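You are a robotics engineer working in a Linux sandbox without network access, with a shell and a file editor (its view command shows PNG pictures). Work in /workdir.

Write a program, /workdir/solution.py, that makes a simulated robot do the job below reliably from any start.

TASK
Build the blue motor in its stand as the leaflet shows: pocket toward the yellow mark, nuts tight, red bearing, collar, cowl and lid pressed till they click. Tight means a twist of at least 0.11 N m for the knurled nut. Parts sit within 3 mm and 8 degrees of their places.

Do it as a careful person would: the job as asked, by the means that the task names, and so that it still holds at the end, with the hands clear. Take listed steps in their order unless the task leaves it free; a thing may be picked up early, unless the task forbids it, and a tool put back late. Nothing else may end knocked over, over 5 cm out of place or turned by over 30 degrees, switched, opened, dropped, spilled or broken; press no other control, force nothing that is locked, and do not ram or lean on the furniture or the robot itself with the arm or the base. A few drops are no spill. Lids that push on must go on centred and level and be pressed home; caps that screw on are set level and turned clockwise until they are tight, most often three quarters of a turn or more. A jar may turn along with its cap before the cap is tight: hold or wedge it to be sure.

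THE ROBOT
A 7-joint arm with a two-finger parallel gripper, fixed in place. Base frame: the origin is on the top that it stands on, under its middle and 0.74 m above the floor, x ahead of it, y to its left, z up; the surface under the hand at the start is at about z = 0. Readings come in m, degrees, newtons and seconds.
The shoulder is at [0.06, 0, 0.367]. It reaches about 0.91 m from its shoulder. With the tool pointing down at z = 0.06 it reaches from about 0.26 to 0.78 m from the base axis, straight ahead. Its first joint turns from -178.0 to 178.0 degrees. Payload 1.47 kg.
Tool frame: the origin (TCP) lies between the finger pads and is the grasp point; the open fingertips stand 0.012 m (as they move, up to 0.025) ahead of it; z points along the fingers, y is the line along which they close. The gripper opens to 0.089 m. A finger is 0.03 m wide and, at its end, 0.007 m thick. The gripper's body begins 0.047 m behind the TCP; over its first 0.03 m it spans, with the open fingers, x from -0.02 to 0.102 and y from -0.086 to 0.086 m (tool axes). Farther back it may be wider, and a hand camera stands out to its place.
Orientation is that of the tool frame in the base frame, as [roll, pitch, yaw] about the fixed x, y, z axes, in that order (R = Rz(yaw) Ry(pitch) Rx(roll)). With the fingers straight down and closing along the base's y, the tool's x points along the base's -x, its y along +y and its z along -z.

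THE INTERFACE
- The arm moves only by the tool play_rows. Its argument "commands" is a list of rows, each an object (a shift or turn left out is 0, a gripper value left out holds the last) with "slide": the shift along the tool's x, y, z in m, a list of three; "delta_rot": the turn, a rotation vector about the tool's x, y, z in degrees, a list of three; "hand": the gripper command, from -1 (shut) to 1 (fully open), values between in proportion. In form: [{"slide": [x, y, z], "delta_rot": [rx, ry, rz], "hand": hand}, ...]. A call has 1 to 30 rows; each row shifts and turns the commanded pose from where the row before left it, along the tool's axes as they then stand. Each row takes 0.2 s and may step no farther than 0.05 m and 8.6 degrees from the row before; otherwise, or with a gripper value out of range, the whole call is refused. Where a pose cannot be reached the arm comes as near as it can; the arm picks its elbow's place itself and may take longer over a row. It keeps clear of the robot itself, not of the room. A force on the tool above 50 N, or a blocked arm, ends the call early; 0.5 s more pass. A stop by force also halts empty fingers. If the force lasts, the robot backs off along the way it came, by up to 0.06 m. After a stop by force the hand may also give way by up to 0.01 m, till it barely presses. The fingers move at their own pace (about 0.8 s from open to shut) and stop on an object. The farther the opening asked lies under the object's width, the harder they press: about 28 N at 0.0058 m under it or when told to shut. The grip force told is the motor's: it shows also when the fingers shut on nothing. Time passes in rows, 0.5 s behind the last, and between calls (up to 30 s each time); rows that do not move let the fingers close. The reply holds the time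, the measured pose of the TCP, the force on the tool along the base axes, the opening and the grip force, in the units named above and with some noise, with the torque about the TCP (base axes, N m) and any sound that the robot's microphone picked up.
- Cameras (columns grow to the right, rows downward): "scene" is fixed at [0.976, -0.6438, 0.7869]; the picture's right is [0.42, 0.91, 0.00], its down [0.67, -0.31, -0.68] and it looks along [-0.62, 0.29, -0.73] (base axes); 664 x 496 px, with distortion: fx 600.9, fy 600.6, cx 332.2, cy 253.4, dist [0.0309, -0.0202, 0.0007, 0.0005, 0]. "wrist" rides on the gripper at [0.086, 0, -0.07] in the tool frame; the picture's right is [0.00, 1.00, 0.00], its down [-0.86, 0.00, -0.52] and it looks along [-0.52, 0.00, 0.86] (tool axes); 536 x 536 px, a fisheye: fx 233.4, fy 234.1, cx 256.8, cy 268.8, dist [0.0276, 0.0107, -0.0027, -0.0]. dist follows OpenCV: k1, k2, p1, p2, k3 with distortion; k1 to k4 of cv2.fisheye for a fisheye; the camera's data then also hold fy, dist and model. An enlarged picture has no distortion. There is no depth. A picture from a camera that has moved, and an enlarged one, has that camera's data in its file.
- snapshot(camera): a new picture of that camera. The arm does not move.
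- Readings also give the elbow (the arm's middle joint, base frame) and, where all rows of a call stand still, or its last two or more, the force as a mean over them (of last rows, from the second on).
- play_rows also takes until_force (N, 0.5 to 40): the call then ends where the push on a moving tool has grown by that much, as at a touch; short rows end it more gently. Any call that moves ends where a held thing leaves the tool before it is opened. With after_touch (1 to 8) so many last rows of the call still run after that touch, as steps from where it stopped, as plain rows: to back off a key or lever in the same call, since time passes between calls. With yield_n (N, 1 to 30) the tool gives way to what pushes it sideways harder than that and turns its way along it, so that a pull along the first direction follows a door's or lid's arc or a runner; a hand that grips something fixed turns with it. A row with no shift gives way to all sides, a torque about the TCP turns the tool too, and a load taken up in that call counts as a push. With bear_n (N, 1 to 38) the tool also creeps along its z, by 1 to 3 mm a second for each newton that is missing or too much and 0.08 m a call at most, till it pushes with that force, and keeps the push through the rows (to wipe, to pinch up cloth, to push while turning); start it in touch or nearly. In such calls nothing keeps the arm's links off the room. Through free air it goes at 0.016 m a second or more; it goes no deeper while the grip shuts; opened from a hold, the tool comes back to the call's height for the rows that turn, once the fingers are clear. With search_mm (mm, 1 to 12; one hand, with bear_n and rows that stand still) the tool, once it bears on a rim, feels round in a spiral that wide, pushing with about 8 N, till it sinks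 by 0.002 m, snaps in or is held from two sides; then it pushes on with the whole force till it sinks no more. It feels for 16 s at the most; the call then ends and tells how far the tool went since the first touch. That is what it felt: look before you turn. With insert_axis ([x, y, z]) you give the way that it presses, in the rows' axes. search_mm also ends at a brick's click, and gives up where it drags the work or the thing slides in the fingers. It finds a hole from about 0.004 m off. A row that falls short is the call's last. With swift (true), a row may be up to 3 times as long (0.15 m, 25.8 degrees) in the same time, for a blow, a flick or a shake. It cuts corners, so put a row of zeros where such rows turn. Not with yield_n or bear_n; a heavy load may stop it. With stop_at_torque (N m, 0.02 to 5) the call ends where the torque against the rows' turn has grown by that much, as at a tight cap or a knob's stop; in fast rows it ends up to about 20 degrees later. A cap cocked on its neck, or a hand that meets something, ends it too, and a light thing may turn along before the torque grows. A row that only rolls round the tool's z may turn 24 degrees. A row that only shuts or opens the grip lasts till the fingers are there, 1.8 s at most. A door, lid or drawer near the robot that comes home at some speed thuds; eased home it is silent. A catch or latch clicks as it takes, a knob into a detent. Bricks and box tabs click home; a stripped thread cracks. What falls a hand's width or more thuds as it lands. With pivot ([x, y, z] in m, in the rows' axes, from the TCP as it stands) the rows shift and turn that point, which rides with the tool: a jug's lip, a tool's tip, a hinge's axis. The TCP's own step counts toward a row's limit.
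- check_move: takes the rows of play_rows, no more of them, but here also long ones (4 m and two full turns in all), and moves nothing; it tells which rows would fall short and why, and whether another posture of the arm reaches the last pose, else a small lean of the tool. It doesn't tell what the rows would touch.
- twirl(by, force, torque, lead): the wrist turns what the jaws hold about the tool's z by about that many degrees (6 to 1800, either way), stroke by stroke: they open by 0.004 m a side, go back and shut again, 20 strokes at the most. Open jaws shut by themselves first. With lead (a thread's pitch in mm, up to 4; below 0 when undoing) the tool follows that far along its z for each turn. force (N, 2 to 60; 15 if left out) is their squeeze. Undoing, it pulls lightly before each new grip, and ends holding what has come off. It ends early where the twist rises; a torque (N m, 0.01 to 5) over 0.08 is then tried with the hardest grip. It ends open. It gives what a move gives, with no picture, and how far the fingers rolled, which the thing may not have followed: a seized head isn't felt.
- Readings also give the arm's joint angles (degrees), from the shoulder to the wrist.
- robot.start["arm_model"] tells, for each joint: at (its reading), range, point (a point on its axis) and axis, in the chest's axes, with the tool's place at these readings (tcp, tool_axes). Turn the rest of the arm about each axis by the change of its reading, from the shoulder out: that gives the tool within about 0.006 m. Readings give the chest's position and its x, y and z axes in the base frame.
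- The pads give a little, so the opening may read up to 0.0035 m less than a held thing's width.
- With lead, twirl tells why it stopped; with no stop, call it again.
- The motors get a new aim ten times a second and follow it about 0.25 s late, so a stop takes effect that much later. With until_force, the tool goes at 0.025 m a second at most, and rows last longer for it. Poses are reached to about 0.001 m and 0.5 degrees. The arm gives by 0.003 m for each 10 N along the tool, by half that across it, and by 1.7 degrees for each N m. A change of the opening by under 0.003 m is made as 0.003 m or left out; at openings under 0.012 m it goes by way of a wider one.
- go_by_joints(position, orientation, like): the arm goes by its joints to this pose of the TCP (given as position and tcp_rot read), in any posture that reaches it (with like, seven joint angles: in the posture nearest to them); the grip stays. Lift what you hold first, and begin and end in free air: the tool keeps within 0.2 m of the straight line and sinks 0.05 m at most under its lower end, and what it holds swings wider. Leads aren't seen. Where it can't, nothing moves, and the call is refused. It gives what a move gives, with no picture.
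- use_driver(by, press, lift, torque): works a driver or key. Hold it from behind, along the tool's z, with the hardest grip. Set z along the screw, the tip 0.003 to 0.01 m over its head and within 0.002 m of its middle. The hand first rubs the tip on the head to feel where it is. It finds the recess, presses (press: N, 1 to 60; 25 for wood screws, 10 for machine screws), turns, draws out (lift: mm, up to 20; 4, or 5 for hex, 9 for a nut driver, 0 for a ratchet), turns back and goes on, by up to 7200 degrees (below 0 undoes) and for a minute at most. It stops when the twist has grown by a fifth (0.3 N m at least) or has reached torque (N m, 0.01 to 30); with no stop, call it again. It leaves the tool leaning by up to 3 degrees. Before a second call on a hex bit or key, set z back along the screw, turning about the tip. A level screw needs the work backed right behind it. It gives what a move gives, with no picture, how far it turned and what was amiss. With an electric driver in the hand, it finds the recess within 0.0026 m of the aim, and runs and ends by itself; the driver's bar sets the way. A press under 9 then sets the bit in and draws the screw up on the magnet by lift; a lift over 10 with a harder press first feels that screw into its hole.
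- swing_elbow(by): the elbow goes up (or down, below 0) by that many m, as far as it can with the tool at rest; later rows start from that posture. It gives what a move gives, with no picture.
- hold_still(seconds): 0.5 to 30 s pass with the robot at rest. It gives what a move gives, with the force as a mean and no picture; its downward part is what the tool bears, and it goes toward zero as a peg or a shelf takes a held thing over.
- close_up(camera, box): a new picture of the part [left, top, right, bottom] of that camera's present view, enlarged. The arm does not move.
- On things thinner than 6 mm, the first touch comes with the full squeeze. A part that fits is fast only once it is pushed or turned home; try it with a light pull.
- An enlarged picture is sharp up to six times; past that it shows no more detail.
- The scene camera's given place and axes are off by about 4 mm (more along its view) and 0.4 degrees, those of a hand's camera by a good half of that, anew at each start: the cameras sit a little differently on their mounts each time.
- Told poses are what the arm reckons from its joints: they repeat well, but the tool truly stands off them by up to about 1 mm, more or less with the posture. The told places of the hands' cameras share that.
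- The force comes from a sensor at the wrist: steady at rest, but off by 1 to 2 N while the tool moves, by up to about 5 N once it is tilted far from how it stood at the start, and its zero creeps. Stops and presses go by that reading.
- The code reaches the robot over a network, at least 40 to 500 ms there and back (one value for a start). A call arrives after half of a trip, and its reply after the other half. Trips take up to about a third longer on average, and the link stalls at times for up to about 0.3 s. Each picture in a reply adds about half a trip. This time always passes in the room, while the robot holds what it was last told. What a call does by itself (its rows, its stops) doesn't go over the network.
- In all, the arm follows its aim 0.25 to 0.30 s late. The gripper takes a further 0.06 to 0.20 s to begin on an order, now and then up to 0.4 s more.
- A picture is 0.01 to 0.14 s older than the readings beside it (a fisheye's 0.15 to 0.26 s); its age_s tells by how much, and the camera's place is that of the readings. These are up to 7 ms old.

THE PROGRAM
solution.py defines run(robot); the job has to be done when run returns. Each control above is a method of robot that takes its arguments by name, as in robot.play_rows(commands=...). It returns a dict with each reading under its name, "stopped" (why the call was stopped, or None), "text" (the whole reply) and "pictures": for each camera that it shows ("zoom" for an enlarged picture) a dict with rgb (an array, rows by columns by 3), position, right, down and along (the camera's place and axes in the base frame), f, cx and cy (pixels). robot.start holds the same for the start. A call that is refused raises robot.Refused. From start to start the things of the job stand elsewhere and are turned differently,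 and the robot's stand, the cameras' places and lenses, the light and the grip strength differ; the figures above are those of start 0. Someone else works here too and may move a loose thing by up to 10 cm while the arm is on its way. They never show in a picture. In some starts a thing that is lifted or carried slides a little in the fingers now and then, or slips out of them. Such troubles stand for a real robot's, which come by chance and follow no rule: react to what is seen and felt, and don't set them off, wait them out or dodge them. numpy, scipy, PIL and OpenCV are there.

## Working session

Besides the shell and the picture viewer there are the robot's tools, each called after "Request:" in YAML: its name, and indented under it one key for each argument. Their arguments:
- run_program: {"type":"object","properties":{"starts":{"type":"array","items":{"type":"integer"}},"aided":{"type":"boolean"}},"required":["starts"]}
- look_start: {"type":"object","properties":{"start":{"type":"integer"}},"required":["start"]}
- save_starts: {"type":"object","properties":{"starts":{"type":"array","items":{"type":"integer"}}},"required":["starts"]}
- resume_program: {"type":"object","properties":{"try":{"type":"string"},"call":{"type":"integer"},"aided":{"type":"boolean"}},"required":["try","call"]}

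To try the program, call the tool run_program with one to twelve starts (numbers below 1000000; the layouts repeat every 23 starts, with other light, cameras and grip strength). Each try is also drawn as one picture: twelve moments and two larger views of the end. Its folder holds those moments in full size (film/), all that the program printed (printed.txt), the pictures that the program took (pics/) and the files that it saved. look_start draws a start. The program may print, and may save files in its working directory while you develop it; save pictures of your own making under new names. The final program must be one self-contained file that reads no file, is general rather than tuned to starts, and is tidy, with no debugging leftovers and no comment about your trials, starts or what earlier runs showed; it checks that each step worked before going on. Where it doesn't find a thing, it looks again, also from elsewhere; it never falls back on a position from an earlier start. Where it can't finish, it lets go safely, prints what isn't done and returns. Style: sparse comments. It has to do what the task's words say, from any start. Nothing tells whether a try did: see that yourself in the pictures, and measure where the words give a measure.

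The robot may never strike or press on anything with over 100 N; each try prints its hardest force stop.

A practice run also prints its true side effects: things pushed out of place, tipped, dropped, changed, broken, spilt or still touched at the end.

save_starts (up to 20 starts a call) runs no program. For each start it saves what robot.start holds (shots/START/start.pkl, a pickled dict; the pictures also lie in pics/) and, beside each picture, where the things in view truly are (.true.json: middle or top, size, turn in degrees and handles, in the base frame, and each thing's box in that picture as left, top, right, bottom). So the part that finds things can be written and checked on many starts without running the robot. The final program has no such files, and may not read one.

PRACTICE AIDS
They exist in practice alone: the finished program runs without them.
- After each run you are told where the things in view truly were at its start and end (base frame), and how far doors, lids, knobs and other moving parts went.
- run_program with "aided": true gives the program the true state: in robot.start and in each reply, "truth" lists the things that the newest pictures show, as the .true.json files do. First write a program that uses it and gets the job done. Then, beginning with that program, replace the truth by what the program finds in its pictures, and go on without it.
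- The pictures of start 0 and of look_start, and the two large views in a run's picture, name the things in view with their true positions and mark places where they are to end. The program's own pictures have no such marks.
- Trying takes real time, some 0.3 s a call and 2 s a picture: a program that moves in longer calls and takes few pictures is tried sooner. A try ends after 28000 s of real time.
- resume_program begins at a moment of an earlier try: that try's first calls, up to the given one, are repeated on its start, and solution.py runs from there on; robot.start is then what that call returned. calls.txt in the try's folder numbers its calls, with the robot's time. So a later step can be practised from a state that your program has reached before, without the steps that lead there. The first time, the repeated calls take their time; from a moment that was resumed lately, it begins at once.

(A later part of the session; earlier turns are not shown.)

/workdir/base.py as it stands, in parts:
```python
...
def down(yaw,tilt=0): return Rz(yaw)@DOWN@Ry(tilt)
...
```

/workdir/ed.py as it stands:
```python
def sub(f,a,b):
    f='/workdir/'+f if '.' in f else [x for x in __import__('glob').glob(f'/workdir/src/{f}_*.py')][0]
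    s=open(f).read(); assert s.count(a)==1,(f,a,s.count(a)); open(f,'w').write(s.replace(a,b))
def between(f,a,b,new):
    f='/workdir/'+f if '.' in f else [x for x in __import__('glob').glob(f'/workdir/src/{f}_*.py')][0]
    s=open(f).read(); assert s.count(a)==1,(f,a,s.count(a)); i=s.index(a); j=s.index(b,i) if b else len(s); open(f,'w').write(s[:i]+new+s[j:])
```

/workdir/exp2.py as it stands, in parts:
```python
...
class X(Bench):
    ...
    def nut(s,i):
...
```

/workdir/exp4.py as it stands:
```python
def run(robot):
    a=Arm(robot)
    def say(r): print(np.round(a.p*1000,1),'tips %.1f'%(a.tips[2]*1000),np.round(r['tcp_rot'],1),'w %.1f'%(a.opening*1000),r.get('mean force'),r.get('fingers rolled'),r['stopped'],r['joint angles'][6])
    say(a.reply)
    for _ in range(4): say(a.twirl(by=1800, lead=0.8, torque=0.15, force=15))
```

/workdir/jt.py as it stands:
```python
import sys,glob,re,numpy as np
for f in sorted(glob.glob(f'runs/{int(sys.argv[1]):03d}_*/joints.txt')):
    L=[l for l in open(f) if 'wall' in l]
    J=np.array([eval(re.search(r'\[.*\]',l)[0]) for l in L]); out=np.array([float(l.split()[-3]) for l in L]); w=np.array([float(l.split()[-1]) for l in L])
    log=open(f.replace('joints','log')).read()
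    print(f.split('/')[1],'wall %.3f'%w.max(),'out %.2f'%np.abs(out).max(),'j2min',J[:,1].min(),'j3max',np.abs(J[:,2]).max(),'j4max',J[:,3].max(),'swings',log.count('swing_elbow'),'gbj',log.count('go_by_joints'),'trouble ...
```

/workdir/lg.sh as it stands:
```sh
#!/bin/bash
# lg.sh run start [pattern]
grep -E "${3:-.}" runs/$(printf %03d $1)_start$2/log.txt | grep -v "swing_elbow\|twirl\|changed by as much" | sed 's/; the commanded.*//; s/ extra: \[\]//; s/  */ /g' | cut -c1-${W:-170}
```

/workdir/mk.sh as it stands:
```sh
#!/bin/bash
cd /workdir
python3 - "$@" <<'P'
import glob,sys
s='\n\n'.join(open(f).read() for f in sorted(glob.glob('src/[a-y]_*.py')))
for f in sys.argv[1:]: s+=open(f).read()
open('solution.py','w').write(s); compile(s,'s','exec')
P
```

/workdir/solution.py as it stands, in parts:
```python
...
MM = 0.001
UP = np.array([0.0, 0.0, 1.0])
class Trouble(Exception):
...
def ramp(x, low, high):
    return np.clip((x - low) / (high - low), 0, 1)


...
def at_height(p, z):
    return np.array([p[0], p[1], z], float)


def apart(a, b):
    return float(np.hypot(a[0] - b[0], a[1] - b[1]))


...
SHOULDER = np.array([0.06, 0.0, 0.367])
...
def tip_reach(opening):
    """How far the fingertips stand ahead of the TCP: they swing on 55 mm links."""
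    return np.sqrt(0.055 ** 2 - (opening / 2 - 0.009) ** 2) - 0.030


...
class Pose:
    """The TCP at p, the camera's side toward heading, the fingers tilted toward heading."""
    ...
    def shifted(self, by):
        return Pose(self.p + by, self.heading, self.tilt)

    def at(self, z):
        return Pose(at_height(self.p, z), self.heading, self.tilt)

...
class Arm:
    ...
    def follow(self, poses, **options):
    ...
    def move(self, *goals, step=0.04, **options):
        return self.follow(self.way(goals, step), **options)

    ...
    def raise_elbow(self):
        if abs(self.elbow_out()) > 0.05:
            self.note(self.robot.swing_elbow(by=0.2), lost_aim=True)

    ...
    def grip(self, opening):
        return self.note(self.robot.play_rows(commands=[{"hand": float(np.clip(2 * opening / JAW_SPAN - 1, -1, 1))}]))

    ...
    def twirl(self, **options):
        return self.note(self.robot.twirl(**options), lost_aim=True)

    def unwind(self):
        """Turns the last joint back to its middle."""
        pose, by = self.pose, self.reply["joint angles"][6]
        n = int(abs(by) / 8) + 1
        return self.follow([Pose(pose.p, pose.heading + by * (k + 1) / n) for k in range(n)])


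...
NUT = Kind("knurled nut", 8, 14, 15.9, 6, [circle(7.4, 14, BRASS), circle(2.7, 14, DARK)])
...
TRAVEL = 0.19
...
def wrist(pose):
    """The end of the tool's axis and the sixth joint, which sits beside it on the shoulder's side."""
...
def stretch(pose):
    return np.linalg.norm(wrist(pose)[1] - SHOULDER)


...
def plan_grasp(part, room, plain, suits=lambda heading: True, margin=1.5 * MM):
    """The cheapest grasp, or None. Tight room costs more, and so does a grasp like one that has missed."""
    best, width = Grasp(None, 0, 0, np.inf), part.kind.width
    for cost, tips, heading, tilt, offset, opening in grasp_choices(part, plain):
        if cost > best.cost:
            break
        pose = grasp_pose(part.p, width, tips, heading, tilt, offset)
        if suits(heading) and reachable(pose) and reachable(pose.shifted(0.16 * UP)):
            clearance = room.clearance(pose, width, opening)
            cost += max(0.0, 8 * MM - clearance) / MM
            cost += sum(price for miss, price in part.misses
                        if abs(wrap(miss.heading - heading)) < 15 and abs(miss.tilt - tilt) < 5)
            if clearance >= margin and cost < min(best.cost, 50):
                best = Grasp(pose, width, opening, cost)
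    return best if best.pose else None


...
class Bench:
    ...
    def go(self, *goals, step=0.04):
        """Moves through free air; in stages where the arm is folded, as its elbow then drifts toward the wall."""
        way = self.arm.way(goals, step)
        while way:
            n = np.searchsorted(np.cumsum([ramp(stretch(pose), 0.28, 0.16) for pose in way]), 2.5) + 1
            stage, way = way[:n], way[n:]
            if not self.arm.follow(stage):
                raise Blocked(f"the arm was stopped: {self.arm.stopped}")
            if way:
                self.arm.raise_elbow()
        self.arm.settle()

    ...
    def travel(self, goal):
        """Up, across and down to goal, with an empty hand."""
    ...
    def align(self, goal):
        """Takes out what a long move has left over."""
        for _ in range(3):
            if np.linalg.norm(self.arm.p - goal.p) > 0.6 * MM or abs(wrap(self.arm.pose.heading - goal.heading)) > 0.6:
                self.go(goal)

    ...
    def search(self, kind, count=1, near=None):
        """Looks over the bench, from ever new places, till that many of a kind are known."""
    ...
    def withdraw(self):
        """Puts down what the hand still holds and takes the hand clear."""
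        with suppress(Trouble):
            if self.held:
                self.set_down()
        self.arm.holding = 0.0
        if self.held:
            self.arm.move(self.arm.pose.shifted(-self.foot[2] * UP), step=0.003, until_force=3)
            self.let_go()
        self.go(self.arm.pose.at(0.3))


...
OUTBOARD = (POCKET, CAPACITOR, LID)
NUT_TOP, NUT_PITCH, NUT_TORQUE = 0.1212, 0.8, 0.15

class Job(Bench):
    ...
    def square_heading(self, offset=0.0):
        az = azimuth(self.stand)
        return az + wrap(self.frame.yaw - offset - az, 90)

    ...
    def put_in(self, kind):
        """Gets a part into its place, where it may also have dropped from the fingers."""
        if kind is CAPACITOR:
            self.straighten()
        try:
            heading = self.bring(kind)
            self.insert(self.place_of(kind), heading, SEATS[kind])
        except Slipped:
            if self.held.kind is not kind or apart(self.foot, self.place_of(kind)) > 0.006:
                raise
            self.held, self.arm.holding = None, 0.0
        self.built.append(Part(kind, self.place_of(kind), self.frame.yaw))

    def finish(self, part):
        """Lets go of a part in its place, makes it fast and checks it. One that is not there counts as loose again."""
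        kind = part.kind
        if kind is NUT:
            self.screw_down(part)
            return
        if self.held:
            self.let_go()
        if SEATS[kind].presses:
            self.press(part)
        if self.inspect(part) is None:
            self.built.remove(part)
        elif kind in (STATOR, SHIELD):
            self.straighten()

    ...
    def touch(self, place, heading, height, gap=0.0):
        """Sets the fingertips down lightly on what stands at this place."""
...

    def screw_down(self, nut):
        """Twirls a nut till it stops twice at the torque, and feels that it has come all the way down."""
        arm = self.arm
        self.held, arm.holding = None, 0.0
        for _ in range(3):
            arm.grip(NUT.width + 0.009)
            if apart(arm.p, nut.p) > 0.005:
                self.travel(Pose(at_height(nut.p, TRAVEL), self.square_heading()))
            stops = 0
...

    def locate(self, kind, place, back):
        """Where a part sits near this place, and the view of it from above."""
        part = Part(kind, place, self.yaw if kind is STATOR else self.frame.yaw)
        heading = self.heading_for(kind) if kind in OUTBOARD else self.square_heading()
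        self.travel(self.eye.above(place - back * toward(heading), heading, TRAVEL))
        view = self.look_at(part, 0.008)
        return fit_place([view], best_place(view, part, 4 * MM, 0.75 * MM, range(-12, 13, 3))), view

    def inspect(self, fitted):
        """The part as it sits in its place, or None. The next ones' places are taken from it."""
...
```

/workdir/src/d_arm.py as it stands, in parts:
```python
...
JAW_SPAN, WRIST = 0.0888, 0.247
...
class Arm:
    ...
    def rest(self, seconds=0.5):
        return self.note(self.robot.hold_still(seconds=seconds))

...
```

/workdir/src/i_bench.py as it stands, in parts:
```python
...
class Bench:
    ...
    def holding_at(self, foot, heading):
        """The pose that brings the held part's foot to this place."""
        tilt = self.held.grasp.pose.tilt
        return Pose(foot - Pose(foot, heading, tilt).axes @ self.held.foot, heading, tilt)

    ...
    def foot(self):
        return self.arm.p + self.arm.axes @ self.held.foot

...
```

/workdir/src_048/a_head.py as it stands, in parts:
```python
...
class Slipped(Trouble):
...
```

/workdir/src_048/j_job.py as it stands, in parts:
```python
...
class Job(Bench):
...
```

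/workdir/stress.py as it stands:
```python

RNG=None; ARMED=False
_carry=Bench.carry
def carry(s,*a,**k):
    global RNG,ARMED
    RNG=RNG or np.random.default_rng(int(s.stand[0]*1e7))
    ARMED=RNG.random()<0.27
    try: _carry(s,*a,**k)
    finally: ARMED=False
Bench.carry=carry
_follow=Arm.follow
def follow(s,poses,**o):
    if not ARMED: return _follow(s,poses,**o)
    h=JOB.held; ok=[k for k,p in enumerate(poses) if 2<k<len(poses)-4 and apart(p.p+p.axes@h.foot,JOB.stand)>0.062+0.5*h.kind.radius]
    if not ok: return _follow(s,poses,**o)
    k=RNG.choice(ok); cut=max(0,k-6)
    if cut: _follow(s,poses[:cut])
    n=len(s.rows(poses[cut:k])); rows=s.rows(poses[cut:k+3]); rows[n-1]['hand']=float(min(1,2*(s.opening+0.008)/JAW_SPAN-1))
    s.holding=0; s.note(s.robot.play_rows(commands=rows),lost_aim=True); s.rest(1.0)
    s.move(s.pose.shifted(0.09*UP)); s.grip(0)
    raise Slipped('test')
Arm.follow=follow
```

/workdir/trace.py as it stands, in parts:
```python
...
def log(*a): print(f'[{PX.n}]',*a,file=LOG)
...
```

```bash
cd /workdir && cat > /tmp/e2.py <<'E'
from ed import *
sub('j','''                raise
            self.held, self.arm.holding = None, 0.0
        self.built''','''                raise
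            self.arm.holding = 0.0
        self.built''')
between('j','    def screw_down(self, nut):','    def locate(','''    def straddle(self, nut, tips):
        """Brings the open fingers round a nut on its rod, to where they end at the height tips (mm) when shut."""
        arm = self.arm
        arm.grip(NUT.width + 0.009)
        if apart(arm.p, nut.p) > 0.005:
            self.travel(Pose(at_height(nut.p, TRAVEL), self.square_heading()))
        pose = Pose(at_height(nut.p, tips * MM + tip_reach(NUT.width)), arm.pose.heading)
        arm.move(pose, step=0.004, until_force=8)
        self.align(pose.at(arm.p[2]))

    def screw_down(self, nut):
        """Twirls a nut till it stops twice at the torque, and feels that it has come all the way down."""
        arm = self.arm
        self.held, arm.holding = None, 0.0
        for _ in range(3):
            self.straddle(nut, 118)
            arm.grip(0)
            there, stops = arm.opening > 0.7 * NUT.width, 0
            for tips in (118.5, 117.5, *[115.5] * 5):
                if there and stops < 2:
                    self.straddle(nut, tips)
                    rolled = arm.twirl(by=1800, lead=NUT_PITCH, torque=NUT_TORQUE, force=15)["fingers rolled"]
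                    twist = re.search(r"([\\d.]+) N m", arm.stopped)
                    tight = "rose to the torque" in arm.stopped or twist and float(twist[1]) > 0.125
                    stops = 0 if not tight else stops + 1 if abs(rolled) < 45 else 1
            arm.grip(NUT.width + 0.009)
            self.go(arm.pose.shifted(0.015 * UP), step=0.005)
            self.go(arm.pose.at(TRAVEL))
            arm.unwind()
            if not there:
                self.fallen.add(NUT)
                self.built.remove(nut)
                return
            self.touch(nut.p, self.square_heading(), NUT_TOP)
            height = arm.tips[2] - NUT_TOP
            self.go(arm.pose.shifted(0.01 * UP), step=0.005)
            if height < 0.0018 and stops == 2:
                return
        raise Trouble("a nut is not tight")

''')
sub('j','''        if self.inspect(part) is None:
            self.built.remove(part)
''','''        if self.inspect(part) is None:
            self.fallen.add(kind)
            self.built.remove(part)
''')
sub('j','NUT_TOP, NUT_PITCH, NUT_TORQUE = 0.1212,','NUT_TOP, NUT_PITCH, NUT_TORQUE = 0.121,')
between('d','''        pose, by = self.pose, self.reply["joint angles"][6]''',None,'''        for _ in range(4):
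            self.raise_elbow()
            self.follow([Pose(self.aim[0], self.pose.heading + np.clip(self.reply["joint angles"][6], -45, 45))])
''')
sub('i','''        """Moves through free air; in stages where the arm is folded, as its elbow then drifts toward the wall."""''','''        """Moves through free air, in stages: the elbow drifts aside on the way, fastest when the arm is folded."""''')
sub('i','np.cumsum([ramp(stretch(pose), 0.28, 0.16) for pose in way]), 2.5)','np.cumsum([6 * step + ramp(stretch(pose), 0.28, 0.16) for pose in way]), 2.7)')
sub('g','''    """The cheapest grasp, or None. Tight room costs more, and so does a grasp like one that has missed."""''','''    """The cheapest grasp, or None. Tight room costs more, as do a folded arm and a grasp like one that has missed."""''')
sub('g','''            cost += max(0.0, 8 * MM - clearance) / MM
''','''            cost += max(0.0, 8 * MM - clearance) / MM + 4 * ramp(apart(wrist(pose)[1], SHOULDER), 0.19, 0.14)
''')
E
PYTHONPATH=. python3 /tmp/e2.py && ./mk.sh && awk 'length>120' solution.py; grep -h TROUBLE runs/051_*/log.txt | grep -v "does not go" | cut -c1-150; grep -c "lift FAIL\|measure MISS\|NOT THERE" runs/051_*/log.txt
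```

```text
[128] TROUBLE Slipped('a part slipped out of the fingers') drive end shield [-150.1  -90.1   47. ]
[269] TROUBLE Slipped('a part slipped out of the fingers') rotor [213.9  95.9  66.1]
[295] TROUBLE Slipped('a part slipped out of the fingers') spacer [  59.2 -119.7  108.5]
[101] TROUBLE Slipped('a part slipped out of the fingers') drive end shield [ -15.8 -142.9   25. ]
[375] TROUBLE Blocked('the arm was stopped: stopped in row 4: the force on the tool passed its limit at 61 N (the readings are from after the stop); t
runs/051_start502/log.txt:0
runs/051_start506/log.txt:0
runs/051_start507/log.txt:2
runs/051_start508/log.txt:2
runs/051_start509/log.txt:2
runs/051_start510/log.txt:0
runs/051_start511/log.txt:0
runs/051_start512/log.txt:2
runs/051_start513/log.txt:4
runs/051_start514/log.txt:1
runs/051_start519/log.txt:0
runs/051_start521/log.txt:0
```

```bash
cd /workdir && sed -i 's/ARMED=RNG.random()<0.27/ARMED=RNG.random()<0.12/' stress.py && cat >> stress.py <<'E'
_insert=Job.insert
def insert(s,place,heading,seat):
    if RNG.random()<0.2:
        a=s.arm; z=RNG.uniform(seat.entry*MM+0.003,s.foot[2])
        s.align(s.holding_at(at_height(place,s.foot[2]),heading))
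        a.move(s.holding_at(at_height(place,z),heading),step=0.005,until_force=8)
        log('TROUBLE test drop at seat',s.held.kind.name,'%.0f mm over entry'%(z*1000-seat.entry))
        h=a.holding; a.holding=0; a.grip(min(a.opening+0.006,JAW_SPAN)); a.rest(0.5); a.grip(0)
        raise Slipped('test')
    return _insert(s,place,heading,seat)
Job.insert=insert
E
./mk.sh trace.py stress.py
```

```text
(no output)
```

Request:
run_program:
  starts: [529,532,534,544,515,516,517,518,520,522,523,524]
  aided: true

```text
start 529: the program ran to its end; ended at 535 s after 360 calls; force stops 0; side effects: motor front is still touched; picture: runs/052_start529/film.png
truly, at the start (base frame, m): drive end shield middle [0.232, -0.139, 0.04], turned 130.0 degrees; blue motor stator middle [0.117, -0.186, 0.025], turned -27.0 degrees; cage rotor middle [0.388, -0.349, 0.064], turned -56.0 degrees; bearing spacer middle [0.622, -0.367, 0.004], turned -162.0 degrees; green sealed bearing middle [0.708, -0.28, 0.004], turned 99.0 degrees; fan end shield middle [0.7, -0.354, 0.009], turned -89.0 degrees; cooling fan middle [0.468, -0.056, 0.006], turned -32.0 degrees; little yellow capacitor middle [0.503, -0.25, 0.022], turned 134.0 degrees; red sealed bearing middle [0.46, -0.371, 0.004], turned -106.0 degrees; knurled nut middle [0.487, -0.313, 0.007], turned -172.0 degrees; knurled nut middle [0.277, -0.411, 0.007], turned 16.0 degrees; knurled nut middle [0.532, -0.424, 0.007], turned -74.0 degrees; knurled nut middle [0.141, -0.415, 0.007], turned -118.0 degrees; fan collar middle [0.323, -0.165, 0.004], turned 43.0 degrees; blue fan cowl middle [0.571, -0.299, 0.018], turned -66.0 degrees; pocket lid middle [0.285, -0.31, 0.009], turned 15.0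 degrees
truly, at the end (base frame, m): drive end shield middle [0.671, -0.185, 0.258], turned -172.0 degrees; blue motor stator middle [0.117, -0.186, 0.025], turned -27.0 degrees; cage rotor middle [0.388, -0.349, 0.064], turned -56.0 degrees; bearing spacer middle [0.622, -0.367, 0.004], turned -162.0 degrees; green sealed bearing middle [0.708, -0.28, 0.004], turned 99.0 degrees; fan end shield middle [0.7, -0.354, 0.009], turned -89.0 degrees; cooling fan middle [0.468, -0.056, 0.006], turned -32.0 degrees; little yellow capacitor middle [0.503, -0.25, 0.022], turned 134.0 degrees; red sealed bearing middle [0.46, -0.371, 0.004], turned -106.0 degrees; knurled nut middle [0.487, -0.313, 0.007], turned -172.0 degrees; knurled nut middle [0.277, -0.411, 0.007], turned 16.0 degrees; knurled nut middle [0.532, -0.424, 0.007], turned -74.0 degrees; knurled nut middle [0.141, -0.415, 0.007], turned -118.0 degrees; fan collar middle [0.317, -0.141, 0.004], turned 56.0 degrees; blue fan cowl middle [0.571, -0.299, 0.018], turned -66.0 degrees; pocket lid middle [0.285, -0.31, 0.009], turned 15.0 degrees
Stopped: the drive end shield was not found. Not done: drive end shield, red bearing, stator, rotor, spacer, green bearing, fan end shield, knurled nut, fan, collar, cowl, capacitor, lid
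built 0 calls 360 real 774 cpu 210

start 532: the program ran to its end; ended at 1882 s after 893 calls; force stops 0; side effects: none; picture: runs/052_start532/film.png
truly, at the start (base frame, m): drive end shield middle [-0.007, -0.348, 0.04], turned -79.0 degrees; blue motor stator middle [0.091, -0.186, 0.025], turned 123.0 degrees; cage rotor middle [0.373, -0.364, 0.064], turned -163.0 degrees; bearing spacer middle [0.209, -0.302, 0.004], turned 49.0 degrees; green sealed bearing middle [0.228, -0.342, 0.004], turned 50.0 degrees; fan end shield middle [0.209, -0.636, 0.009], turned -132.0 degrees; cooling fan middle [0.237, -0.543, 0.006], turned 37.0 degrees; little yellow capacitor middle [0.167, -0.233, 0.022], turned 4.0 degrees; red sealed bearing middle [0.135, -0.556, 0.004], turned 114.0 degrees; knurled nut middle [0.019, -0.527, 0.007], turned -86.0 degrees; knurled nut middle [0.103, -0.514, 0.007], turned -41.0 degrees; knurled nut middle [0.452, -0.7, 0.007], turned 25.0 degrees; knurled nut middle [0.104, -0.596, 0.007], turned -151.0 degrees; fan collar middle [0.268, -0.323, 0.004], turned 144.0 degrees; blue fan cowl middle [0.408, -0.595, 0.018], turned 55.0 degrees; pocket lid middle [0.244, -0.255, 0.009], turned 65.0 degrees
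truly, at the end (base frame, m): drive end shield middle [0.159, -0.407, 0.08], turned -45.0 degrees; blue motor stator middle [0.147, -0.418, 0.074], turned -47.0 degrees; fan end shield middle [0.16, -0.407, 0.105], turned -135.0 degrees; cooling fan middle [0.16, -0.406, 0.121], turned 51.0 degrees; knurled nut middle [0.122, -0.406, 0.114], turned -52.0 degrees; knurled nut middle [0.197, -0.407, 0.114], turned -56.0 degrees; knurled nut middle [0.159, -0.444, 0.114], turned 12.0 degrees; knurled nut middle [0.16, -0.369, 0.114], turned -141.0 degrees; blue fan cowl middle [0.16, -0.407, 0.125], turned 69.0 degrees; pocket lid middle [0.123, -0.44, 0.092], turned -22.0 degrees; rotor rest middle [0.315, -0.477, 0.024], turned -45.0 degrees; leaflet middle [0.392, -0.14, 0.133], turned -45.0 degrees
built 16 calls 893 real 1395 cpu 67

start 534: the program ran to its end; ended at 374 s after 273 calls; force stops 0; side effects: none; picture: runs/052_start534/film.png
truly, at the start (base frame, m): drive end shield middle [0.369, -0.338, 0.04], turned -38.0 degrees; blue motor stator middle [0.234, -0.317, 0.025], turned 85.0 degrees; cage rotor middle [0.339, -0.152, 0.064], turned -6.0 degrees; bearing spacer middle [0.597, -0.277, 0.004], turned -138.0 degrees; green sealed bearing middle [0.769, -0.179, 0.004], turned 89.0 degrees; fan end shield middle [0.722, -0.373, 0.009], turned 177.0 degrees; cooling fan middle [0.661, -0.269, 0.006], turned -165.0 degrees; little yellow capacitor middle [0.327, -0.255, 0.022], turned 59.0 degrees; red sealed bearing middle [0.56, -0.075, 0.004], turned 79.0 degrees; knurled nut middle [0.076, -0.316, 0.007], turned 156.0 degrees; knurled nut middle [0.228, -0.163, 0.007], turned 155.0 degrees; knurled nut middle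 [0.514, -0.349, 0.007], turned -121.0 degrees; knurled nut middle [0.243, -0.427, 0.007], turned -40.0 degrees; fan collar middle [0.372, -0.222, 0.004], turned -26.0 degrees; blue fan cowl middle [0.839, -0.244, 0.018], turned 27.0 degrees; pocket lid middle [0.529, -0.128, 0.009], turned 115.0 degrees
truly, at the end (base frame, m): drive end shield middle [0.144, -0.145, 0.031], turned -48.0 degrees; blue motor stator middle [0.234, -0.317, 0.025], turned 85.0 degrees; cage rotor middle [0.427, -0.121, 0.017], turned -70.0 degrees; bearing spacer middle [0.597, -0.277, 0.004], turned -138.0 degrees; green sealed bearing middle [0.769, -0.179, 0.004], turned 89.0 degrees; fan end shield middle [0.722, -0.373, 0.009], turned 177.0 degrees; cooling fan middle [0.661, -0.269, 0.006], turned -165.0 degrees; little yellow capacitor middle [0.327, -0.255, 0.022], turned 59.0 degrees; red sealed bearing middle [0.56, -0.075, 0.004], turned 79.0 degrees; knurled nut middle [0.076, -0.316, 0.007], turned 156.0 degrees; knurled nut middle [0.228, -0.163, 0.007], turned 155.0 degrees; knurled nut middle [0.514, -0.349, 0.007], turned -121.0 degrees; knurled nut middle [0.243, -0.427, 0.007], turned -40.0 degrees; fan collar middle [0.271, -0.225, 0.004], turned -38.0 degrees; blue fan cowl middle [0.839, -0.244, 0.018], turned 27.0 degrees; pocket lid middle [0.529, -0.128, 0.009], turned 115.0 degrees
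Stopped: the drive end shield was not found. Not done: drive end shield, red bearing, stator, rotor, spacer, green bearing, fan end shield, knurled nut, fan, collar, cowl, capacitor, lid
built 0 calls 273 real 623 cpu 134

start 544: the program ran to its end; ended at 2325 s after 923 calls; force stops 0; side effects: none; picture: runs/052_start544/film.png
truly, at the start (base frame, m): drive end shield middle [0.172, -0.39, 0.04], turned -82.0 degrees; blue motor stator middle [0.273, -0.306, 0.025], turned -93.0 degrees; cage rotor middle [0.49, -0.154, 0.064], turned -152.0 degrees; bearing spacer middle [0.52, -0.302, 0.004], turned 56.0 degrees; green sealed bearing middle [0.442, -0.342, 0.004], turned -39.0 degrees; fan end shield middle [0.726, -0.219, 0.009], turned -171.0 degrees; cooling fan middle [0.359, -0.205, 0.006], turned 179.0 degrees; little yellow capacitor middle [0.299, -0.143, 0.022], turned 123.0 degrees; red sealed bearing middle [0.545, -0.352, 0.004], turned -46.0 degrees; knurled nut middle [0.08, -0.328, 0.007], turned 51.0 degrees; knurled nut middle [0.492, -0.427, 0.007], turned -87.0 degrees; knurled nut middle [0.617, -0.269, 0.007], turned -141.0 degrees; knurled nut middle [0.199, -0.215, 0.007], turned 40.0 degrees; fan collar middle [0.714, -0.322, 0.004], turned -100.0 degrees; blue fan cowl middle [0.803, -0.318, 0.018], turned 137.0 degrees; pocket lid middle [0.532, -0.053, 0.009], turned -145.0 degrees
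truly, at the end (base frame, m): drive end shield middle [0.451, -0.224, 0.08], turned -90.0 degrees; blue motor stator middle [0.451, -0.241, 0.074], turned 0.0 degrees; fan end shield middle [0.451, -0.224, 0.105], turned -180.0 degrees; cooling fan middle [0.451, -0.224, 0.121], turned -151.0 degrees; knurled nut middle [0.477, -0.251, 0.114], turned 116.0 degrees; knurled nut middle [0.424, -0.251, 0.114], turned -57.0 degrees; knurled nut middle [0.477, -0.198, 0.114], turned -163.0 degrees; knurled nut middle [0.424, -0.198, 0.114], turned 76.0 degrees; blue fan cowl middle [0.451, -0.224, 0.125], turned 161.0 degrees; pocket lid middle [0.451, -0.273, 0.092], turned 130.0 degrees; rotor rest middle [0.61, -0.165, 0.024], turned 0.0 degrees; leaflet middle [0.476, 0.106, 0.133], turned -6.0 degrees
built 16 calls 923 real 1567 cpu 74

start 515: the program ran to its end; ended at 443 s after 320 calls; force stops 0; side effects: none; picture: runs/052_start515/film.png
truly, at the start (base frame, m): drive end shield middle [0.209, -0.246, 0.04], turned 144.0 degrees; blue motor stator middle [0.38, -0.263, 0.025], turned -180.0 degrees; cage rotor middle [0.471, -0.282, 0.064], turned 0.0 degrees; bearing spacer middle [0.637, -0.255, 0.004], turned -103.0 degrees; green sealed bearing middle [0.456, -0.209, 0.004], turned 103.0 degrees; fan end shield middle [0.766, -0.27, 0.009], turned 53.0 degrees; cooling fan middle [0.825, -0.042, 0.006], turned 162.0 degrees; little yellow capacitor middle [0.311, -0.146, 0.022], turned 3.0 degrees; red sealed bearing middle [0.49, 0.025, 0.004], turned -6.0 degrees; knurled nut middle [0.347, 0.06, 0.007], turned 54.0 degrees; knurled nut middle [0.495, -0.214, 0.007], turned 86.0 degrees; knurled nut middle [0.398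, -0.106, 0.007], turned -119.0 degrees; knurled nut middle [0.606, -0.308, 0.007], turned 160.0 degrees; fan collar middle [0.548, -0.28, 0.004], turned -3.0 degrees; blue fan cowl middle [0.631, -0.183, 0.018], turned 176.0 degrees; pocket lid middle [0.399, 0.003, 0.009], turned 43.0 degrees
truly, at the end (base frame, m): drive end shield middle [0.489, -0.137, 0.086], turned 178.0 degrees; blue motor stator middle [0.38, -0.263, 0.025], turned -180.0 degrees; cage rotor middle [0.471, -0.282, 0.064], turned 0.0 degrees; bearing spacer middle [0.637, -0.255, 0.004], turned -103.0 degrees; green sealed bearing middle [0.38, -0.17, 0.004], turned 103.0 degrees; fan end shield middle [0.766, -0.27, 0.009], turned 53.0 degrees; cooling fan middle [0.825, -0.042, 0.006], turned 162.0 degrees; little yellow capacitor middle [0.311, -0.146, 0.022], turned 3.0 degrees; red sealed bearing middle [0.49, 0.025, 0.004], turned -6.0 degrees; knurled nut middle [0.347, 0.06, 0.007], turned 54.0 degrees; knurled nut middle [0.546, -0.23, 0.007], turned 87.0 degrees; knurled nut middle [0.38, -0.11, 0.007], turned -120.0 degrees; knurled nut middle [0.606, -0.308, 0.007], turned 160.0 degrees; fan collar middle [0.548, -0.28, 0.004], turned -3.0 degrees; blue fan cowl middle [0.631, -0.183, 0.018], turned 176.0 degrees; pocket lid middle [0.399, 0.003, 0.009], turned 43.0 degrees
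Stopped: the drive end shield was not found. Not done: drive end shield, red bearing, stator, rotor, spacer, green bearing, fan end shield, knurled nut, fan, collar, cowl, capacitor, lid
built 0 calls 320 real 666 cpu 145

start 516: the program ran to its end; ended at 2034 s after 944 calls; force stops 0; side effects: none; picture: runs/052_start516/film.png
truly, at the start (base frame, m): drive end shield middle [0.244, -0.387, 0.04], turned 150.0 degrees; blue motor stator middle [0.127, -0.331, 0.025], turned -87.0 degrees; cage rotor middle [0.426, -0.212, 0.064], turned -37.0 degrees; bearing spacer middle [0.405, -0.508, 0.004], turned 40.0 degrees; green sealed bearing middle [0.434, -0.474, 0.004], turned 70.0 degrees; fan end shield middle [0.658, -0.528, 0.009], turned 62.0 degrees; cooling fan middle [0.543, -0.607, 0.006], turned -75.0 degrees; little yellow capacitor middle [0.403, -0.404, 0.022], turned 146.0 degrees; red sealed bearing middle [0.343, -0.175, 0.004], turned 92.0 degrees; knurled nut middle [0.295, -0.154, 0.007], turned -138.0 degrees; knurled nut middle [0.397, -0.256, 0.007], turned 45.0 degrees; knurled nut middle [0.193, -0.264, 0.007], turned -47.0 degrees; knurled nut middle [0.286, -0.455, 0.007], turned -57.0 degrees; fan collar middle [0.579, -0.408, 0.004], turned 63.0 degrees; blue fan cowl middle [0.321, -0.52, 0.018], turned 80.0 degrees; pocket lid middle [0.232, -0.286, 0.009], turned 153.0 degrees
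truly, at the end (base frame, m): drive end shield middle [0.336, -0.3, 0.08], turned 135.0 degrees; blue motor stator middle [0.325, -0.312, 0.074], turned -44.0 degrees; cage rotor middle [0.336, -0.3, 0.074], turned -55.0 degrees; green sealed bearing middle [0.337, -0.3, 0.101], turned 83.0 degrees; fan end shield middle [0.337, -0.3, 0.105], turned 43.0 degrees; cooling fan middle [0.543, -0.607, 0.006], turned -75.0 degrees; little yellow capacitor middle [0.403, -0.404, 0.022], turned 146.0 degrees; knurled nut middle [0.336, -0.338, 0.114], turned 88.0 degrees; knurled nut middle [0.299, -0.3, 0.114], turned 7.0 degrees; knurled nut middle [0.374, -0.3, 0.114], turned -79.0 degrees; knurled nut middle [0.337, -0.263, 0.114], turned -72.0 degrees; fan collar middle [0.579, -0.408, 0.004], turned 63.0 degrees; blue fan cowl middle [0.321, -0.52, 0.018], turned 80.0 degrees; pocket lid middle [0.24, -0.218, 0.009], turned 146.0 degrees; rotor rest middle [0.492, -0.371, 0.024], turned -45.0 degrees; leaflet middle [0.616, -0.108, 0.133], turned -45.0 degrees
Stopped: the arm was stopped: out of reach. Not done: fan, collar, cowl, capacitor, lid
built 11 calls 944 real 1545 cpu 148

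start 517: the program ran to its end; ended at 3595 s after 2066 calls; force stops 0; side effects: none; picture: runs/052_start517/film.png
truly, at the start (base frame, m): drive end shield middle [0.232, -0.117, 0.04], turned 49.0 degrees; blue motor stator middle [0.464, 0.093, 0.025], turned 126.0 degrees; cage rotor middle [0.587, -0.096, 0.064], turned -2.0 degrees; bearing spacer middle [0.349, 0.122, 0.004], turned 53.0 degrees; green sealed bearing middle [0.685, -0.108, 0.004], turned 19.0 degrees; fan end shield middle [0.762, -0.026, 0.009], turned 87.0 degrees; cooling fan middle [0.757, -0.136, 0.006], turned -31.0 degrees; little yellow capacitor middle [0.506, -0.053, 0.022], turned -62.0 degrees; red sealed bearing middle [0.467, -0.126, 0.004], turned -143.0 degrees; knurled nut middle [0.431, -0.044, 0.007], turned 37.0 degrees; knurled nut middle [0.639, -0.004, 0.007], turned -69.0 degrees; knurled nut middle [0.317, -0.038, 0.007], turned -175.0 degrees; knurled nut middle [0.64, 0.159, 0.007], turned 130.0 degrees; fan collar middle [0.383, -0.126, 0.004], turned -169.0 degrees; blue fan cowl middle [0.895, -0.098, 0.018], turned 104.0 degrees; pocket lid middle [0.275, 0.097, 0.009], turned -14.0 degrees
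truly, at the end (base frame, m): drive end shield middle [0.55, 0.025, 0.08], turned 90.0 degrees; blue motor stator middle [0.55, 0.009, 0.074], turned 0.0 degrees; fan end shield middle [0.55, 0.025, 0.105], turned 90.0 degrees; cooling fan middle [0.55, 0.025, 0.121], turned -27.0 degrees; knurled nut middle [0.577, 0.051, 0.114], turned -18.0 degrees; knurled nut middle [0.524, 0.051, 0.114], turned 65.0 degrees; knurled nut middle [0.577, -0.002, 0.114], turned 179.0 degrees; knurled nut middle [0.524, -0.002, 0.114], turned 93.0 degrees; blue fan cowl middle [0.55, 0.025, 0.125], turned 105.0 degrees; pocket lid middle [0.55, -0.024, 0.092], turned -129.0 degrees; rotor rest middle [0.71, 0.085, 0.024], turned 0.0 degrees; leaflet middle [0.659, 0.33, 0.133], turned -5.0 degrees
built 16 calls 2066 real 2753 cpu 333

start 518: the program ran to its end; ended at 3419 s after 1402 calls; force stops 0; side effects: none; picture: runs/052_start518/film.png
truly, at the start (base frame, m): drive end shield middle [0.335, 0.336, 0.04], turned 43.0 degrees; blue motor stator middle [0.227, 0.241, 0.025], turned -38.0 degrees; cage rotor middle [0.437, 0.685, 0.064], turned 29.0 degrees; bearing spacer middle [0.471, 0.49, 0.004], turned 1.0 degrees; green sealed bearing middle [0.236, 0.6, 0.004], turned -132.0 degrees; fan end shield middle [0.415, 0.376, 0.009], turned -52.0 degrees; cooling fan middle [0.602, 0.531, 0.006], turned -44.0 degrees; little yellow capacitor middle [0.031, 0.434, 0.022], turned 10.0 degrees; red sealed bearing middle [0.392, 0.537, 0.004], turned 11.0 degrees; knurled nut middle [0.178, 0.505, 0.007], turned -173.0 degrees; knurled nut middle [0.57, 0.485, 0.007], turned 62.0 degrees; knurled nut middle [0.19, 0.319, 0.007], turned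 35.0 degrees; knurled nut middle [0.242, 0.39, 0.007], turned 160.0 degrees; fan collar middle [0.461, 0.339, 0.004], turned 142.0 degrees; blue fan cowl middle [0.532, 0.58, 0.018], turned 146.0 degrees; pocket lid middle [0.176, 0.372, 0.009], turned 101.0 degrees
truly, at the end (base frame, m): drive end shield middle [0.301, 0.478, 0.08], turned 45.0 degrees; blue motor stator middle [0.312, 0.466, 0.074], turned 46.0 degrees; fan end shield middle [0.3, 0.478, 0.105], turned 44.0 degrees; cooling fan middle [0.3, 0.478, 0.121], turned -42.0 degrees; little yellow capacitor middle [0.336, 0.444, 0.075], turned -120.0 degrees; knurled nut middle [0.301, 0.515, 0.114], turned 97.0 degrees; knurled nut middle [0.338, 0.478, 0.114], turned 24.0 degrees; knurled nut middle [0.3, 0.44, 0.114], turned 83.0 degrees; blue fan cowl middle [0.3, 0.478, 0.125], turned 140.0 degrees; pocket lid middle [0.427, 0.436, 0.009], turned 27.0 degrees; rotor rest middle [0.371, 0.633, 0.024], turned 45.0 degrees
Stopped: the lid does not go into its place. Not done: lid
built 15 calls 1402 real 2559 cpu 161

start 520: the program ran to its end; ended at 2101 s after 947 calls; force stops 0; side effects: none; picture: runs/052_start520/film.png
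truly, at the start (base frame, m): drive end shield middle [0.328, -0.132, 0.04], turned -48.0 degrees; blue motor stator middle [0.11, -0.18, 0.025], turned 146.0 degrees; cage rotor middle [0.658, 0.011, 0.064], turned -19.0 degrees; bearing spacer middle [0.419, -0.244, 0.004], turned -42.0 degrees; green sealed bearing middle [0.227, -0.157, 0.004], turned 144.0 degrees; fan end shield middle [0.684, -0.296, 0.009], turned -176.0 degrees; cooling fan middle [0.678, -0.168, 0.006], turned 10.0 degrees; little yellow capacitor middle [0.192, -0.015, 0.022], turned 172.0 degrees; red sealed bearing middle [0.524, -0.03, 0.004], turned -108.0 degrees; knurled nut middle [0.288, -0.006, 0.007], turned 64.0 degrees; knurled nut middle [0.208, -0.243, 0.007], turned -171.0 degrees; knurled nut middle [0.379, -0.226, 0.007], turned -152.0 degrees; knurled nut middle [0.445, -0.285, 0.007], turned -94.0 degrees; fan collar middle [0.429, -0.321, 0.004], turned -103.0 degrees; blue fan cowl middle [0.825, -0.265, 0.018], turned 110.0 degrees; pocket lid middle [0.544, -0.23, 0.009], turned -128.0 degrees
truly, at the end (base frame, m): drive end shield middle [0.45, -0.125, 0.08], turned -90.0 degrees; blue motor stator middle [0.45, -0.141, 0.074], turned 1.0 degrees; fan end shield middle [0.45, -0.125, 0.105], turned 179.0 degrees; cooling fan middle [0.449, -0.125, 0.121], turned 27.0 degrees; knurled nut middle [0.423, -0.099, 0.114], turned 34.0 degrees; knurled nut middle [0.476, -0.152, 0.114], turned -134.0 degrees; knurled nut middle [0.476, -0.099, 0.114], turned 171.0 degrees; knurled nut middle [0.423, -0.152, 0.114], turned -102.0 degrees; blue fan cowl middle [0.45, -0.125, 0.125], turned 130.0 degrees; pocket lid middle [0.45, -0.174, 0.092], turned 167.0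 degrees; rotor rest middle [0.61, -0.065, 0.024], turned 0.0 degrees; leaflet middle [0.413, 0.178, 0.133], turned -5.0 degrees
built 16 calls 947 real 1630 cpu 64

start 522: the program ran to its end; ended at 2230 s after 1002 calls; force stops 0; side effects: none; picture: runs/052_start522/film.png
truly, at the start (base frame, m): drive end shield middle [0.272, -0.028, 0.04], turned -84.0 degrees; blue motor stator middle [0.118, -0.222, 0.025], turned -173.0 degrees; cage rotor middle [0.592, 0.019, 0.064], turned -143.0 degrees; bearing spacer middle [0.376, -0.14, 0.004], turned -94.0 degrees; green sealed bearing middle [0.509, 0.035, 0.004], turned 16.0 degrees; fan end shield middle [0.584, -0.224, 0.009], turned -65.0 degrees; cooling fan middle [0.385, -0.014, 0.006], turned 167.0 degrees; little yellow capacitor middle [0.527, -0.063, 0.022], turned 73.0 degrees; red sealed bearing middle [0.322, -0.177, 0.004], turned 131.0 degrees; knurled nut middle [0.299, -0.228, 0.007], turned -62.0 degrees; knurled nut middle [0.324, -0.284, 0.007], turned -35.0 degrees; knurled nut middle [0.479, -0.252, 0.007], turned -70.0 degrees; knurled nut middle [0.658, -0.179, 0.007], turned 84.0 degrees; fan collar middle [0.375, -0.196, 0.004], turned 49.0 degrees; blue fan cowl middle [0.7, -0.253, 0.018], turned -134.0 degrees; pocket lid middle [0.202, -0.189, 0.009], turned 86.0 degrees
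truly, at the end (base frame, m): drive end shield middle [0.451, -0.124, 0.08], turned -90.0 degrees; blue motor stator middle [0.45, -0.141, 0.074], turned 1.0 degrees; fan end shield middle [0.45, -0.124, 0.105], turned 0.0 degrees; cooling fan middle [0.45, -0.124, 0.121], turned 119.0 degrees; knurled nut middle [0.424, -0.151, 0.114], turned -34.0 degrees; knurled nut middle [0.477, -0.151, 0.114], turned 25.0 degrees; knurled nut middle [0.477, -0.098, 0.114], turned -87.0 degrees; knurled nut middle [0.424, -0.098, 0.114], turned 71.0 degrees; blue fan cowl middle [0.45, -0.124, 0.125], turned -112.0 degrees; pocket lid middle [0.451, -0.173, 0.092], turned 49.0 degrees; rotor rest middle [0.61, -0.065, 0.024], turned 0.0 degrees; leaflet middle [0.525, 0.197, 0.133], turned -9.0 degrees
built 16 calls 1002 real 1712 cpu 139

start 523: the program ran to its end; ended at 2334 s after 1115 calls; force stops 0; side effects: none; picture: runs/052_start523/film.png
truly, at the start (base frame, m): drive end shield middle [0.29, 0.065, 0.04], turned -32.0 degrees; blue motor stator middle [0.29, 0.204, 0.025], turned 124.0 degrees; cage rotor middle [0.45, 0.343, 0.064], turned -3.0 degrees; bearing spacer middle [0.196, 0.428, 0.004], turned -107.0 degrees; green sealed bearing middle [0.291, 0.468, 0.004], turned 88.0 degrees; fan end shield middle [0.505, 0.58, 0.009], turned 7.0 degrees; cooling fan middle [0.686, 0.522, 0.006], turned -75.0 degrees; little yellow capacitor middle [0.117, 0.245, 0.022], turned 126.0 degrees; red sealed bearing middle [0.197, 0.253, 0.004], turned -92.0 degrees; knurled nut middle [0.27, 0.418, 0.007], turned 73.0 degrees; knurled nut middle [0.456, 0.258, 0.007], turned 27.0 degrees; knurled nut middle [0.487, 0.411, 0.007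], turned -6.0 degrees; knurled nut middle [0.472, 0.498, 0.007], turned -171.0 degrees; fan collar middle [0.337, 0.152, 0.004], turned -54.0 degrees; blue fan cowl middle [0.605, 0.482, 0.018], turned -23.0 degrees; pocket lid middle [0.116, 0.4, 0.009], turned 78.0 degrees
truly, at the end (base frame, m): drive end shield middle [0.301, 0.336, 0.08], turned 45.0 degrees; blue motor stator middle [0.312, 0.325, 0.074], turned 44.0 degrees; fan end shield middle [0.301, 0.337, 0.105], turned -45.0 degrees; cooling fan middle [0.3, 0.337, 0.121], turned 118.0 degrees; knurled nut middle [0.301, 0.374, 0.114], turned 4.0 degrees; knurled nut middle [0.301, 0.299, 0.114], turned 8.0 degrees; knurled nut middle [0.263, 0.336, 0.114], turned -46.0 degrees; knurled nut middle [0.338, 0.336, 0.114], turned 164.0 degrees; blue fan cowl middle [0.301, 0.337, 0.125], turned -20.0 degrees; pocket lid middle [0.335, 0.302, 0.092], turned -49.0 degrees; rotor rest middle [0.371, 0.491, 0.024], turned 45.0 degrees; leaflet middle [-0.006, 0.509, 0.133], turned 43.0 degrees
built 16 calls 1115 real 1670 cpu 115

start 524: the program ran to its end; ended at 2497 s after 989 calls; force stops 0; side effects: none; picture: runs/052_start524/film.png
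truly, at the start (base frame, m): drive end shield middle [0.108, 0.374, 0.04], turned 129.0 degrees; blue motor stator middle [0.23, 0.276, 0.025], turned -126.0 degrees; cage rotor middle [0.273, 0.48, 0.064], turned 137.0 degrees; bearing spacer middle [0.223, 0.514, 0.004], turned -27.0 degrees; green sealed bearing middle [0.044, 0.422, 0.004], turned 61.0 degrees; fan end shield middle [0.341, 0.726, 0.009], turned -9.0 degrees; cooling fan middle [0.567, 0.469, 0.006], turned -163.0 degrees; little yellow capacitor middle [0.222, 0.186, 0.022], turned 38.0 degrees; red sealed bearing middle [0.034, 0.246, 0.004], turned 15.0 degrees; knurled nut middle [0.123, 0.453, 0.007], turned -51.0 degrees; knurled nut middle [0.258, 0.658, 0.007], turned -53.0 degrees; knurled nut middle [0.339, 0.501, 0.007], turned -160.0 degrees; knurled nut middle [0.382, 0.439, 0.007], turned 157.0 degrees; fan collar middle [0.429, 0.603, 0.004], turned 15.0 degrees; blue fan cowl middle [0.461, 0.484, 0.018], turned 145.0 degrees; pocket lid middle [0.334, 0.362, 0.009], turned 82.0 degrees
truly, at the end (base frame, m): drive end shield middle [0.23, 0.407, 0.08], turned 135.0 degrees; blue motor stator middle [0.242, 0.396, 0.074], turned 45.0 degrees; fan end shield middle [0.23, 0.408, 0.105], turned -47.0 degrees; cooling fan middle [0.23, 0.407, 0.121], turned -157.0 degrees; knurled nut middle [0.192, 0.407, 0.114], turned 140.0 degrees; knurled nut middle [0.267, 0.407, 0.114], turned -106.0 degrees; knurled nut middle [0.23, 0.445, 0.114], turned 81.0 degrees; knurled nut middle [0.23, 0.37, 0.114], turned 123.0 degrees; fan collar middle [0.23, 0.407, 0.131], turned 4.0 degrees; blue fan cowl middle [0.23, 0.408, 0.125], turned 140.0 degrees; pocket lid middle [0.265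, 0.373, 0.092], turned -136.0 degrees; rotor rest middle [0.301, 0.562, 0.024], turned 45.0 degrees
built 16 calls 989 real 1662 cpu 92
```

```bash
cd /workdir; python3 jt.py 52 | cut -c1-100; for s in 529 534 515; do echo == $s; W=190 ./lg.sh 52 $s | grep -v "sweep\|via" | head -13 | tail -11; done
```

```text
052_start515 wall 0.212 out 0.18 j2min -42 j3max 64 j4max 169 swings 3 gbj 1 trouble 1 | 174 r 0.33 
052_start516 wall 0.209 out 0.25 j2min -35 j3max 79 j4max 175 swings 43 gbj 1 trouble 12 | 529 r 0.3
052_start517 wall 0.252 out 0.27 j2min -57 j3max 158 j4max 176 swings 38 gbj 6 trouble 15 | 784 r 0.
052_start518 wall 0.000 out 0.25 j2min -29 j3max 69 j4max 164 swings 15 gbj 1 trouble 16 | 0 r 0.38 
052_start520 wall 0.242 out 0.11 j2min -41 j3max 75 j4max 177 swings 15 gbj 1 trouble 4 | 324 r 0.23
052_start522 wall 0.235 out 0.18 j2min -42 j3max 63 j4max 175 swings 11 gbj 1 trouble 6 | 265 r 0.24
052_start523 wall 0.048 out 0.18 j2min -36 j3max 70 j4max 175 swings 9 gbj 1 trouble 6 | 1078 r 0.40
052_start524 wall 0.054 out 0.16 j2min -39 j3max 66 j4max 174 swings 10 gbj 1 trouble 4 | 433 r 0.50
052_start529 wall 0.321 out 0.05 j2min -42 j3max 29 j4max 179 swings 1 gbj 1 trouble 3 | 258 r 0.33 
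052_start532 wall 0.307 out 0.15 j2min -31 j3max 83 j4max 172 swings 21 gbj 2 trouble 6 | 183 r 0.20
052_start534 wall 0.341 out 0.08 j2min -32 j3max 36 j4max 162 swings 3 gbj 1 trouble 1 | 126 r 0.33 
052_start544 wall 0.325 out 0.12 j2min -31 j3max 66 j4max 172 swings 14 gbj 1 trouble 5 | 222 r 0.34
== 529
[70] measure collar [-77.4 60.4 0. ] 0.98 TRUE [-77. 59.6 4. ] z[0.0, 0.008] tilt0 yaw43.0
[82] lift collar [-77.4 60.2 0. ] cost 3.7 tilt 0 roll 31 w 14.8 [12.3 0. 25.8] 
[84] * play_rows {} stopped in row 6: the held thing left the tool
[84] TROUBLE Slipped('a part slipped out of the fingers') collar [-77.4 84.4 25.1]
[93] after TRUE [-83. 83.6 4. ] z[0.0, 0.008] tilt0 yaw56.0
[99] measure drive end shield [-168.4 86. 0. ] 0.86 TRUE [-168. 85.5 40. ] z[0.0, 0.079] tilt0 yaw130.0 extra: [('colla', 0.52, [-42.0, 25.0])]
[112] lift drive end shield [-168.3 85.6 0. ] cost 4.2 tilt 0 roll 33 w 79.7 [ 0.5 -0. 73.3] 
[114] in hand drive d [-0.8 -0.1 0. ] q 0.82 [-168.1 85.6 0. ] w 79.7 TRUE [-169. 85.5 40. ] z[0.0, 0.079] tilt0 yaw130.0
[124] TROUBLE Slipped('test') drive end shield [-70.8 -8. 154. ]
[133] after TRUE [-108.9 -9.5 42. ] z[0.0, 0.085] tilt5 yaw71.0
[139] measure drive end shield [-105.5 -9.6 0. ] 0.74 TRUE [-108.9 -9.5 42. ] z[0.0, 0.085] tilt5 yaw71.0 extra: [('colla', 0.53, [-42.0, -30.0]), ('colla', 0.52, [-42.0, 25.0]), ('colla', 0
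== 534
[73] measure collar [-78.4 3.3 0. ] 1.00 TRUE [-78.1 3.3 4. ] z[0.0, 0.008] tilt0 yaw-26.0
[82] lift collar [-78.4 3.3 0. ] cost 9.4 tilt -15 roll 40 w 14.8 [ 8.4 -0. 27.5] 
[87] set_down [-178.9 -0. 0. ]
[92] measure drive end shield [ -80.9 -113.5 0. ] 0.96 TRUE [ -81.1 -112.7 40. ] z[0.0, 0.079] tilt0 yaw-38.0
[103] lift drive end shield [ -80.8 -113.5 0. ] cost 0.6 tilt 0 roll -35 w 79.7 [-0.2 0. 73.1] 
[105] in hand drive d [ 0.1 0.2 -0. ] q 0.86 [ -80.7 -113.4 0. ] w 79.7 TRUE [ -81.1 -112.7 40. ] z[0.0, 0.079] tilt0 yaw-38.0
[110] in hand drive d [-0.2 0.2 0. ] q 0.88 [-0.2 0.4 64.6] w 79.7 TRUE [ -0.1 0.3 104. ] z[0.065, 0.144] tilt1 yaw0.0
[111] TROUBLE test drop at seat drive end shield 15 mm over entry
[119] locate drive end shield [ 3.5 -2.9 40. ] yaw -11.0 q 0.17 TRUE [-85.1 0.3 147. ] z[0.107, 0.187] tilt0 yaw45.0
[122] locate drive end shield [ 2.1 -3.3 40. ] yaw 12.2 q 0.18 TRUE [-105.1 0.3 147. ] z[0.107, 0.187] tilt0 yaw45.0
[125] locate drive end shield [ 2.8 -3. 40. ] yaw -12.9 q 0.18 TRUE [-70.1 -0.7 147. ] z[0.107, 0.186] tilt0 yaw45.0
== 515
[66] measure green bearing [-44.1 -83.7 0. ] 0.86 TRUE [-44.4 -83.7 4. ] z[0.0, 0.007] tilt0 yaw103.0
[76] lift green bearing [-44.1 -83.7 0. ] cost 5.8 tilt 0 roll 102 w 21.7 [11.8 0. 26.4] 
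[82] set_down [-119.7 -44.6 0. ]
[88] measure knurled nut [ -4.9 -88.7 0. ] 1.00 TRUE [ -5.4 -88.7 7. ] z[0.0, 0.014] tilt0 yaw86.0
[99] lift knurled nut [ -5. -88.7 0. ] cost 3.6 tilt -8 roll 110 w 16.0 [ 4.3 -0. 27.3] 
[104] set_down [ 46.1 -104.9 0. ]
[110] measure knurled nut [-101.6 19.1 0. ] 1.00 TRUE [-102.4 19.3 7. ] z[0.0, 0.014] tilt0 yaw-119.0
[122] lift knurled nut [-101.5 19.2 0. ] cost 0.0 tilt 0 roll 0 w 15.6 [ 0.2 0. 25.8] 
[127] set_down [-119.6 15.4 0. ]
[134] measure drive end shield [-290.9 -120.9 0. ] 0.91 TRUE [-291.4 -120.7 40. ] z[0.0, 0.079] tilt0 yaw144.0
[144] lift drive end shield [-290.7 -120.7 0. ] cost 0.4 tilt 0 roll -22 w 79.4 [-0.6 -0. 73.3] 
```

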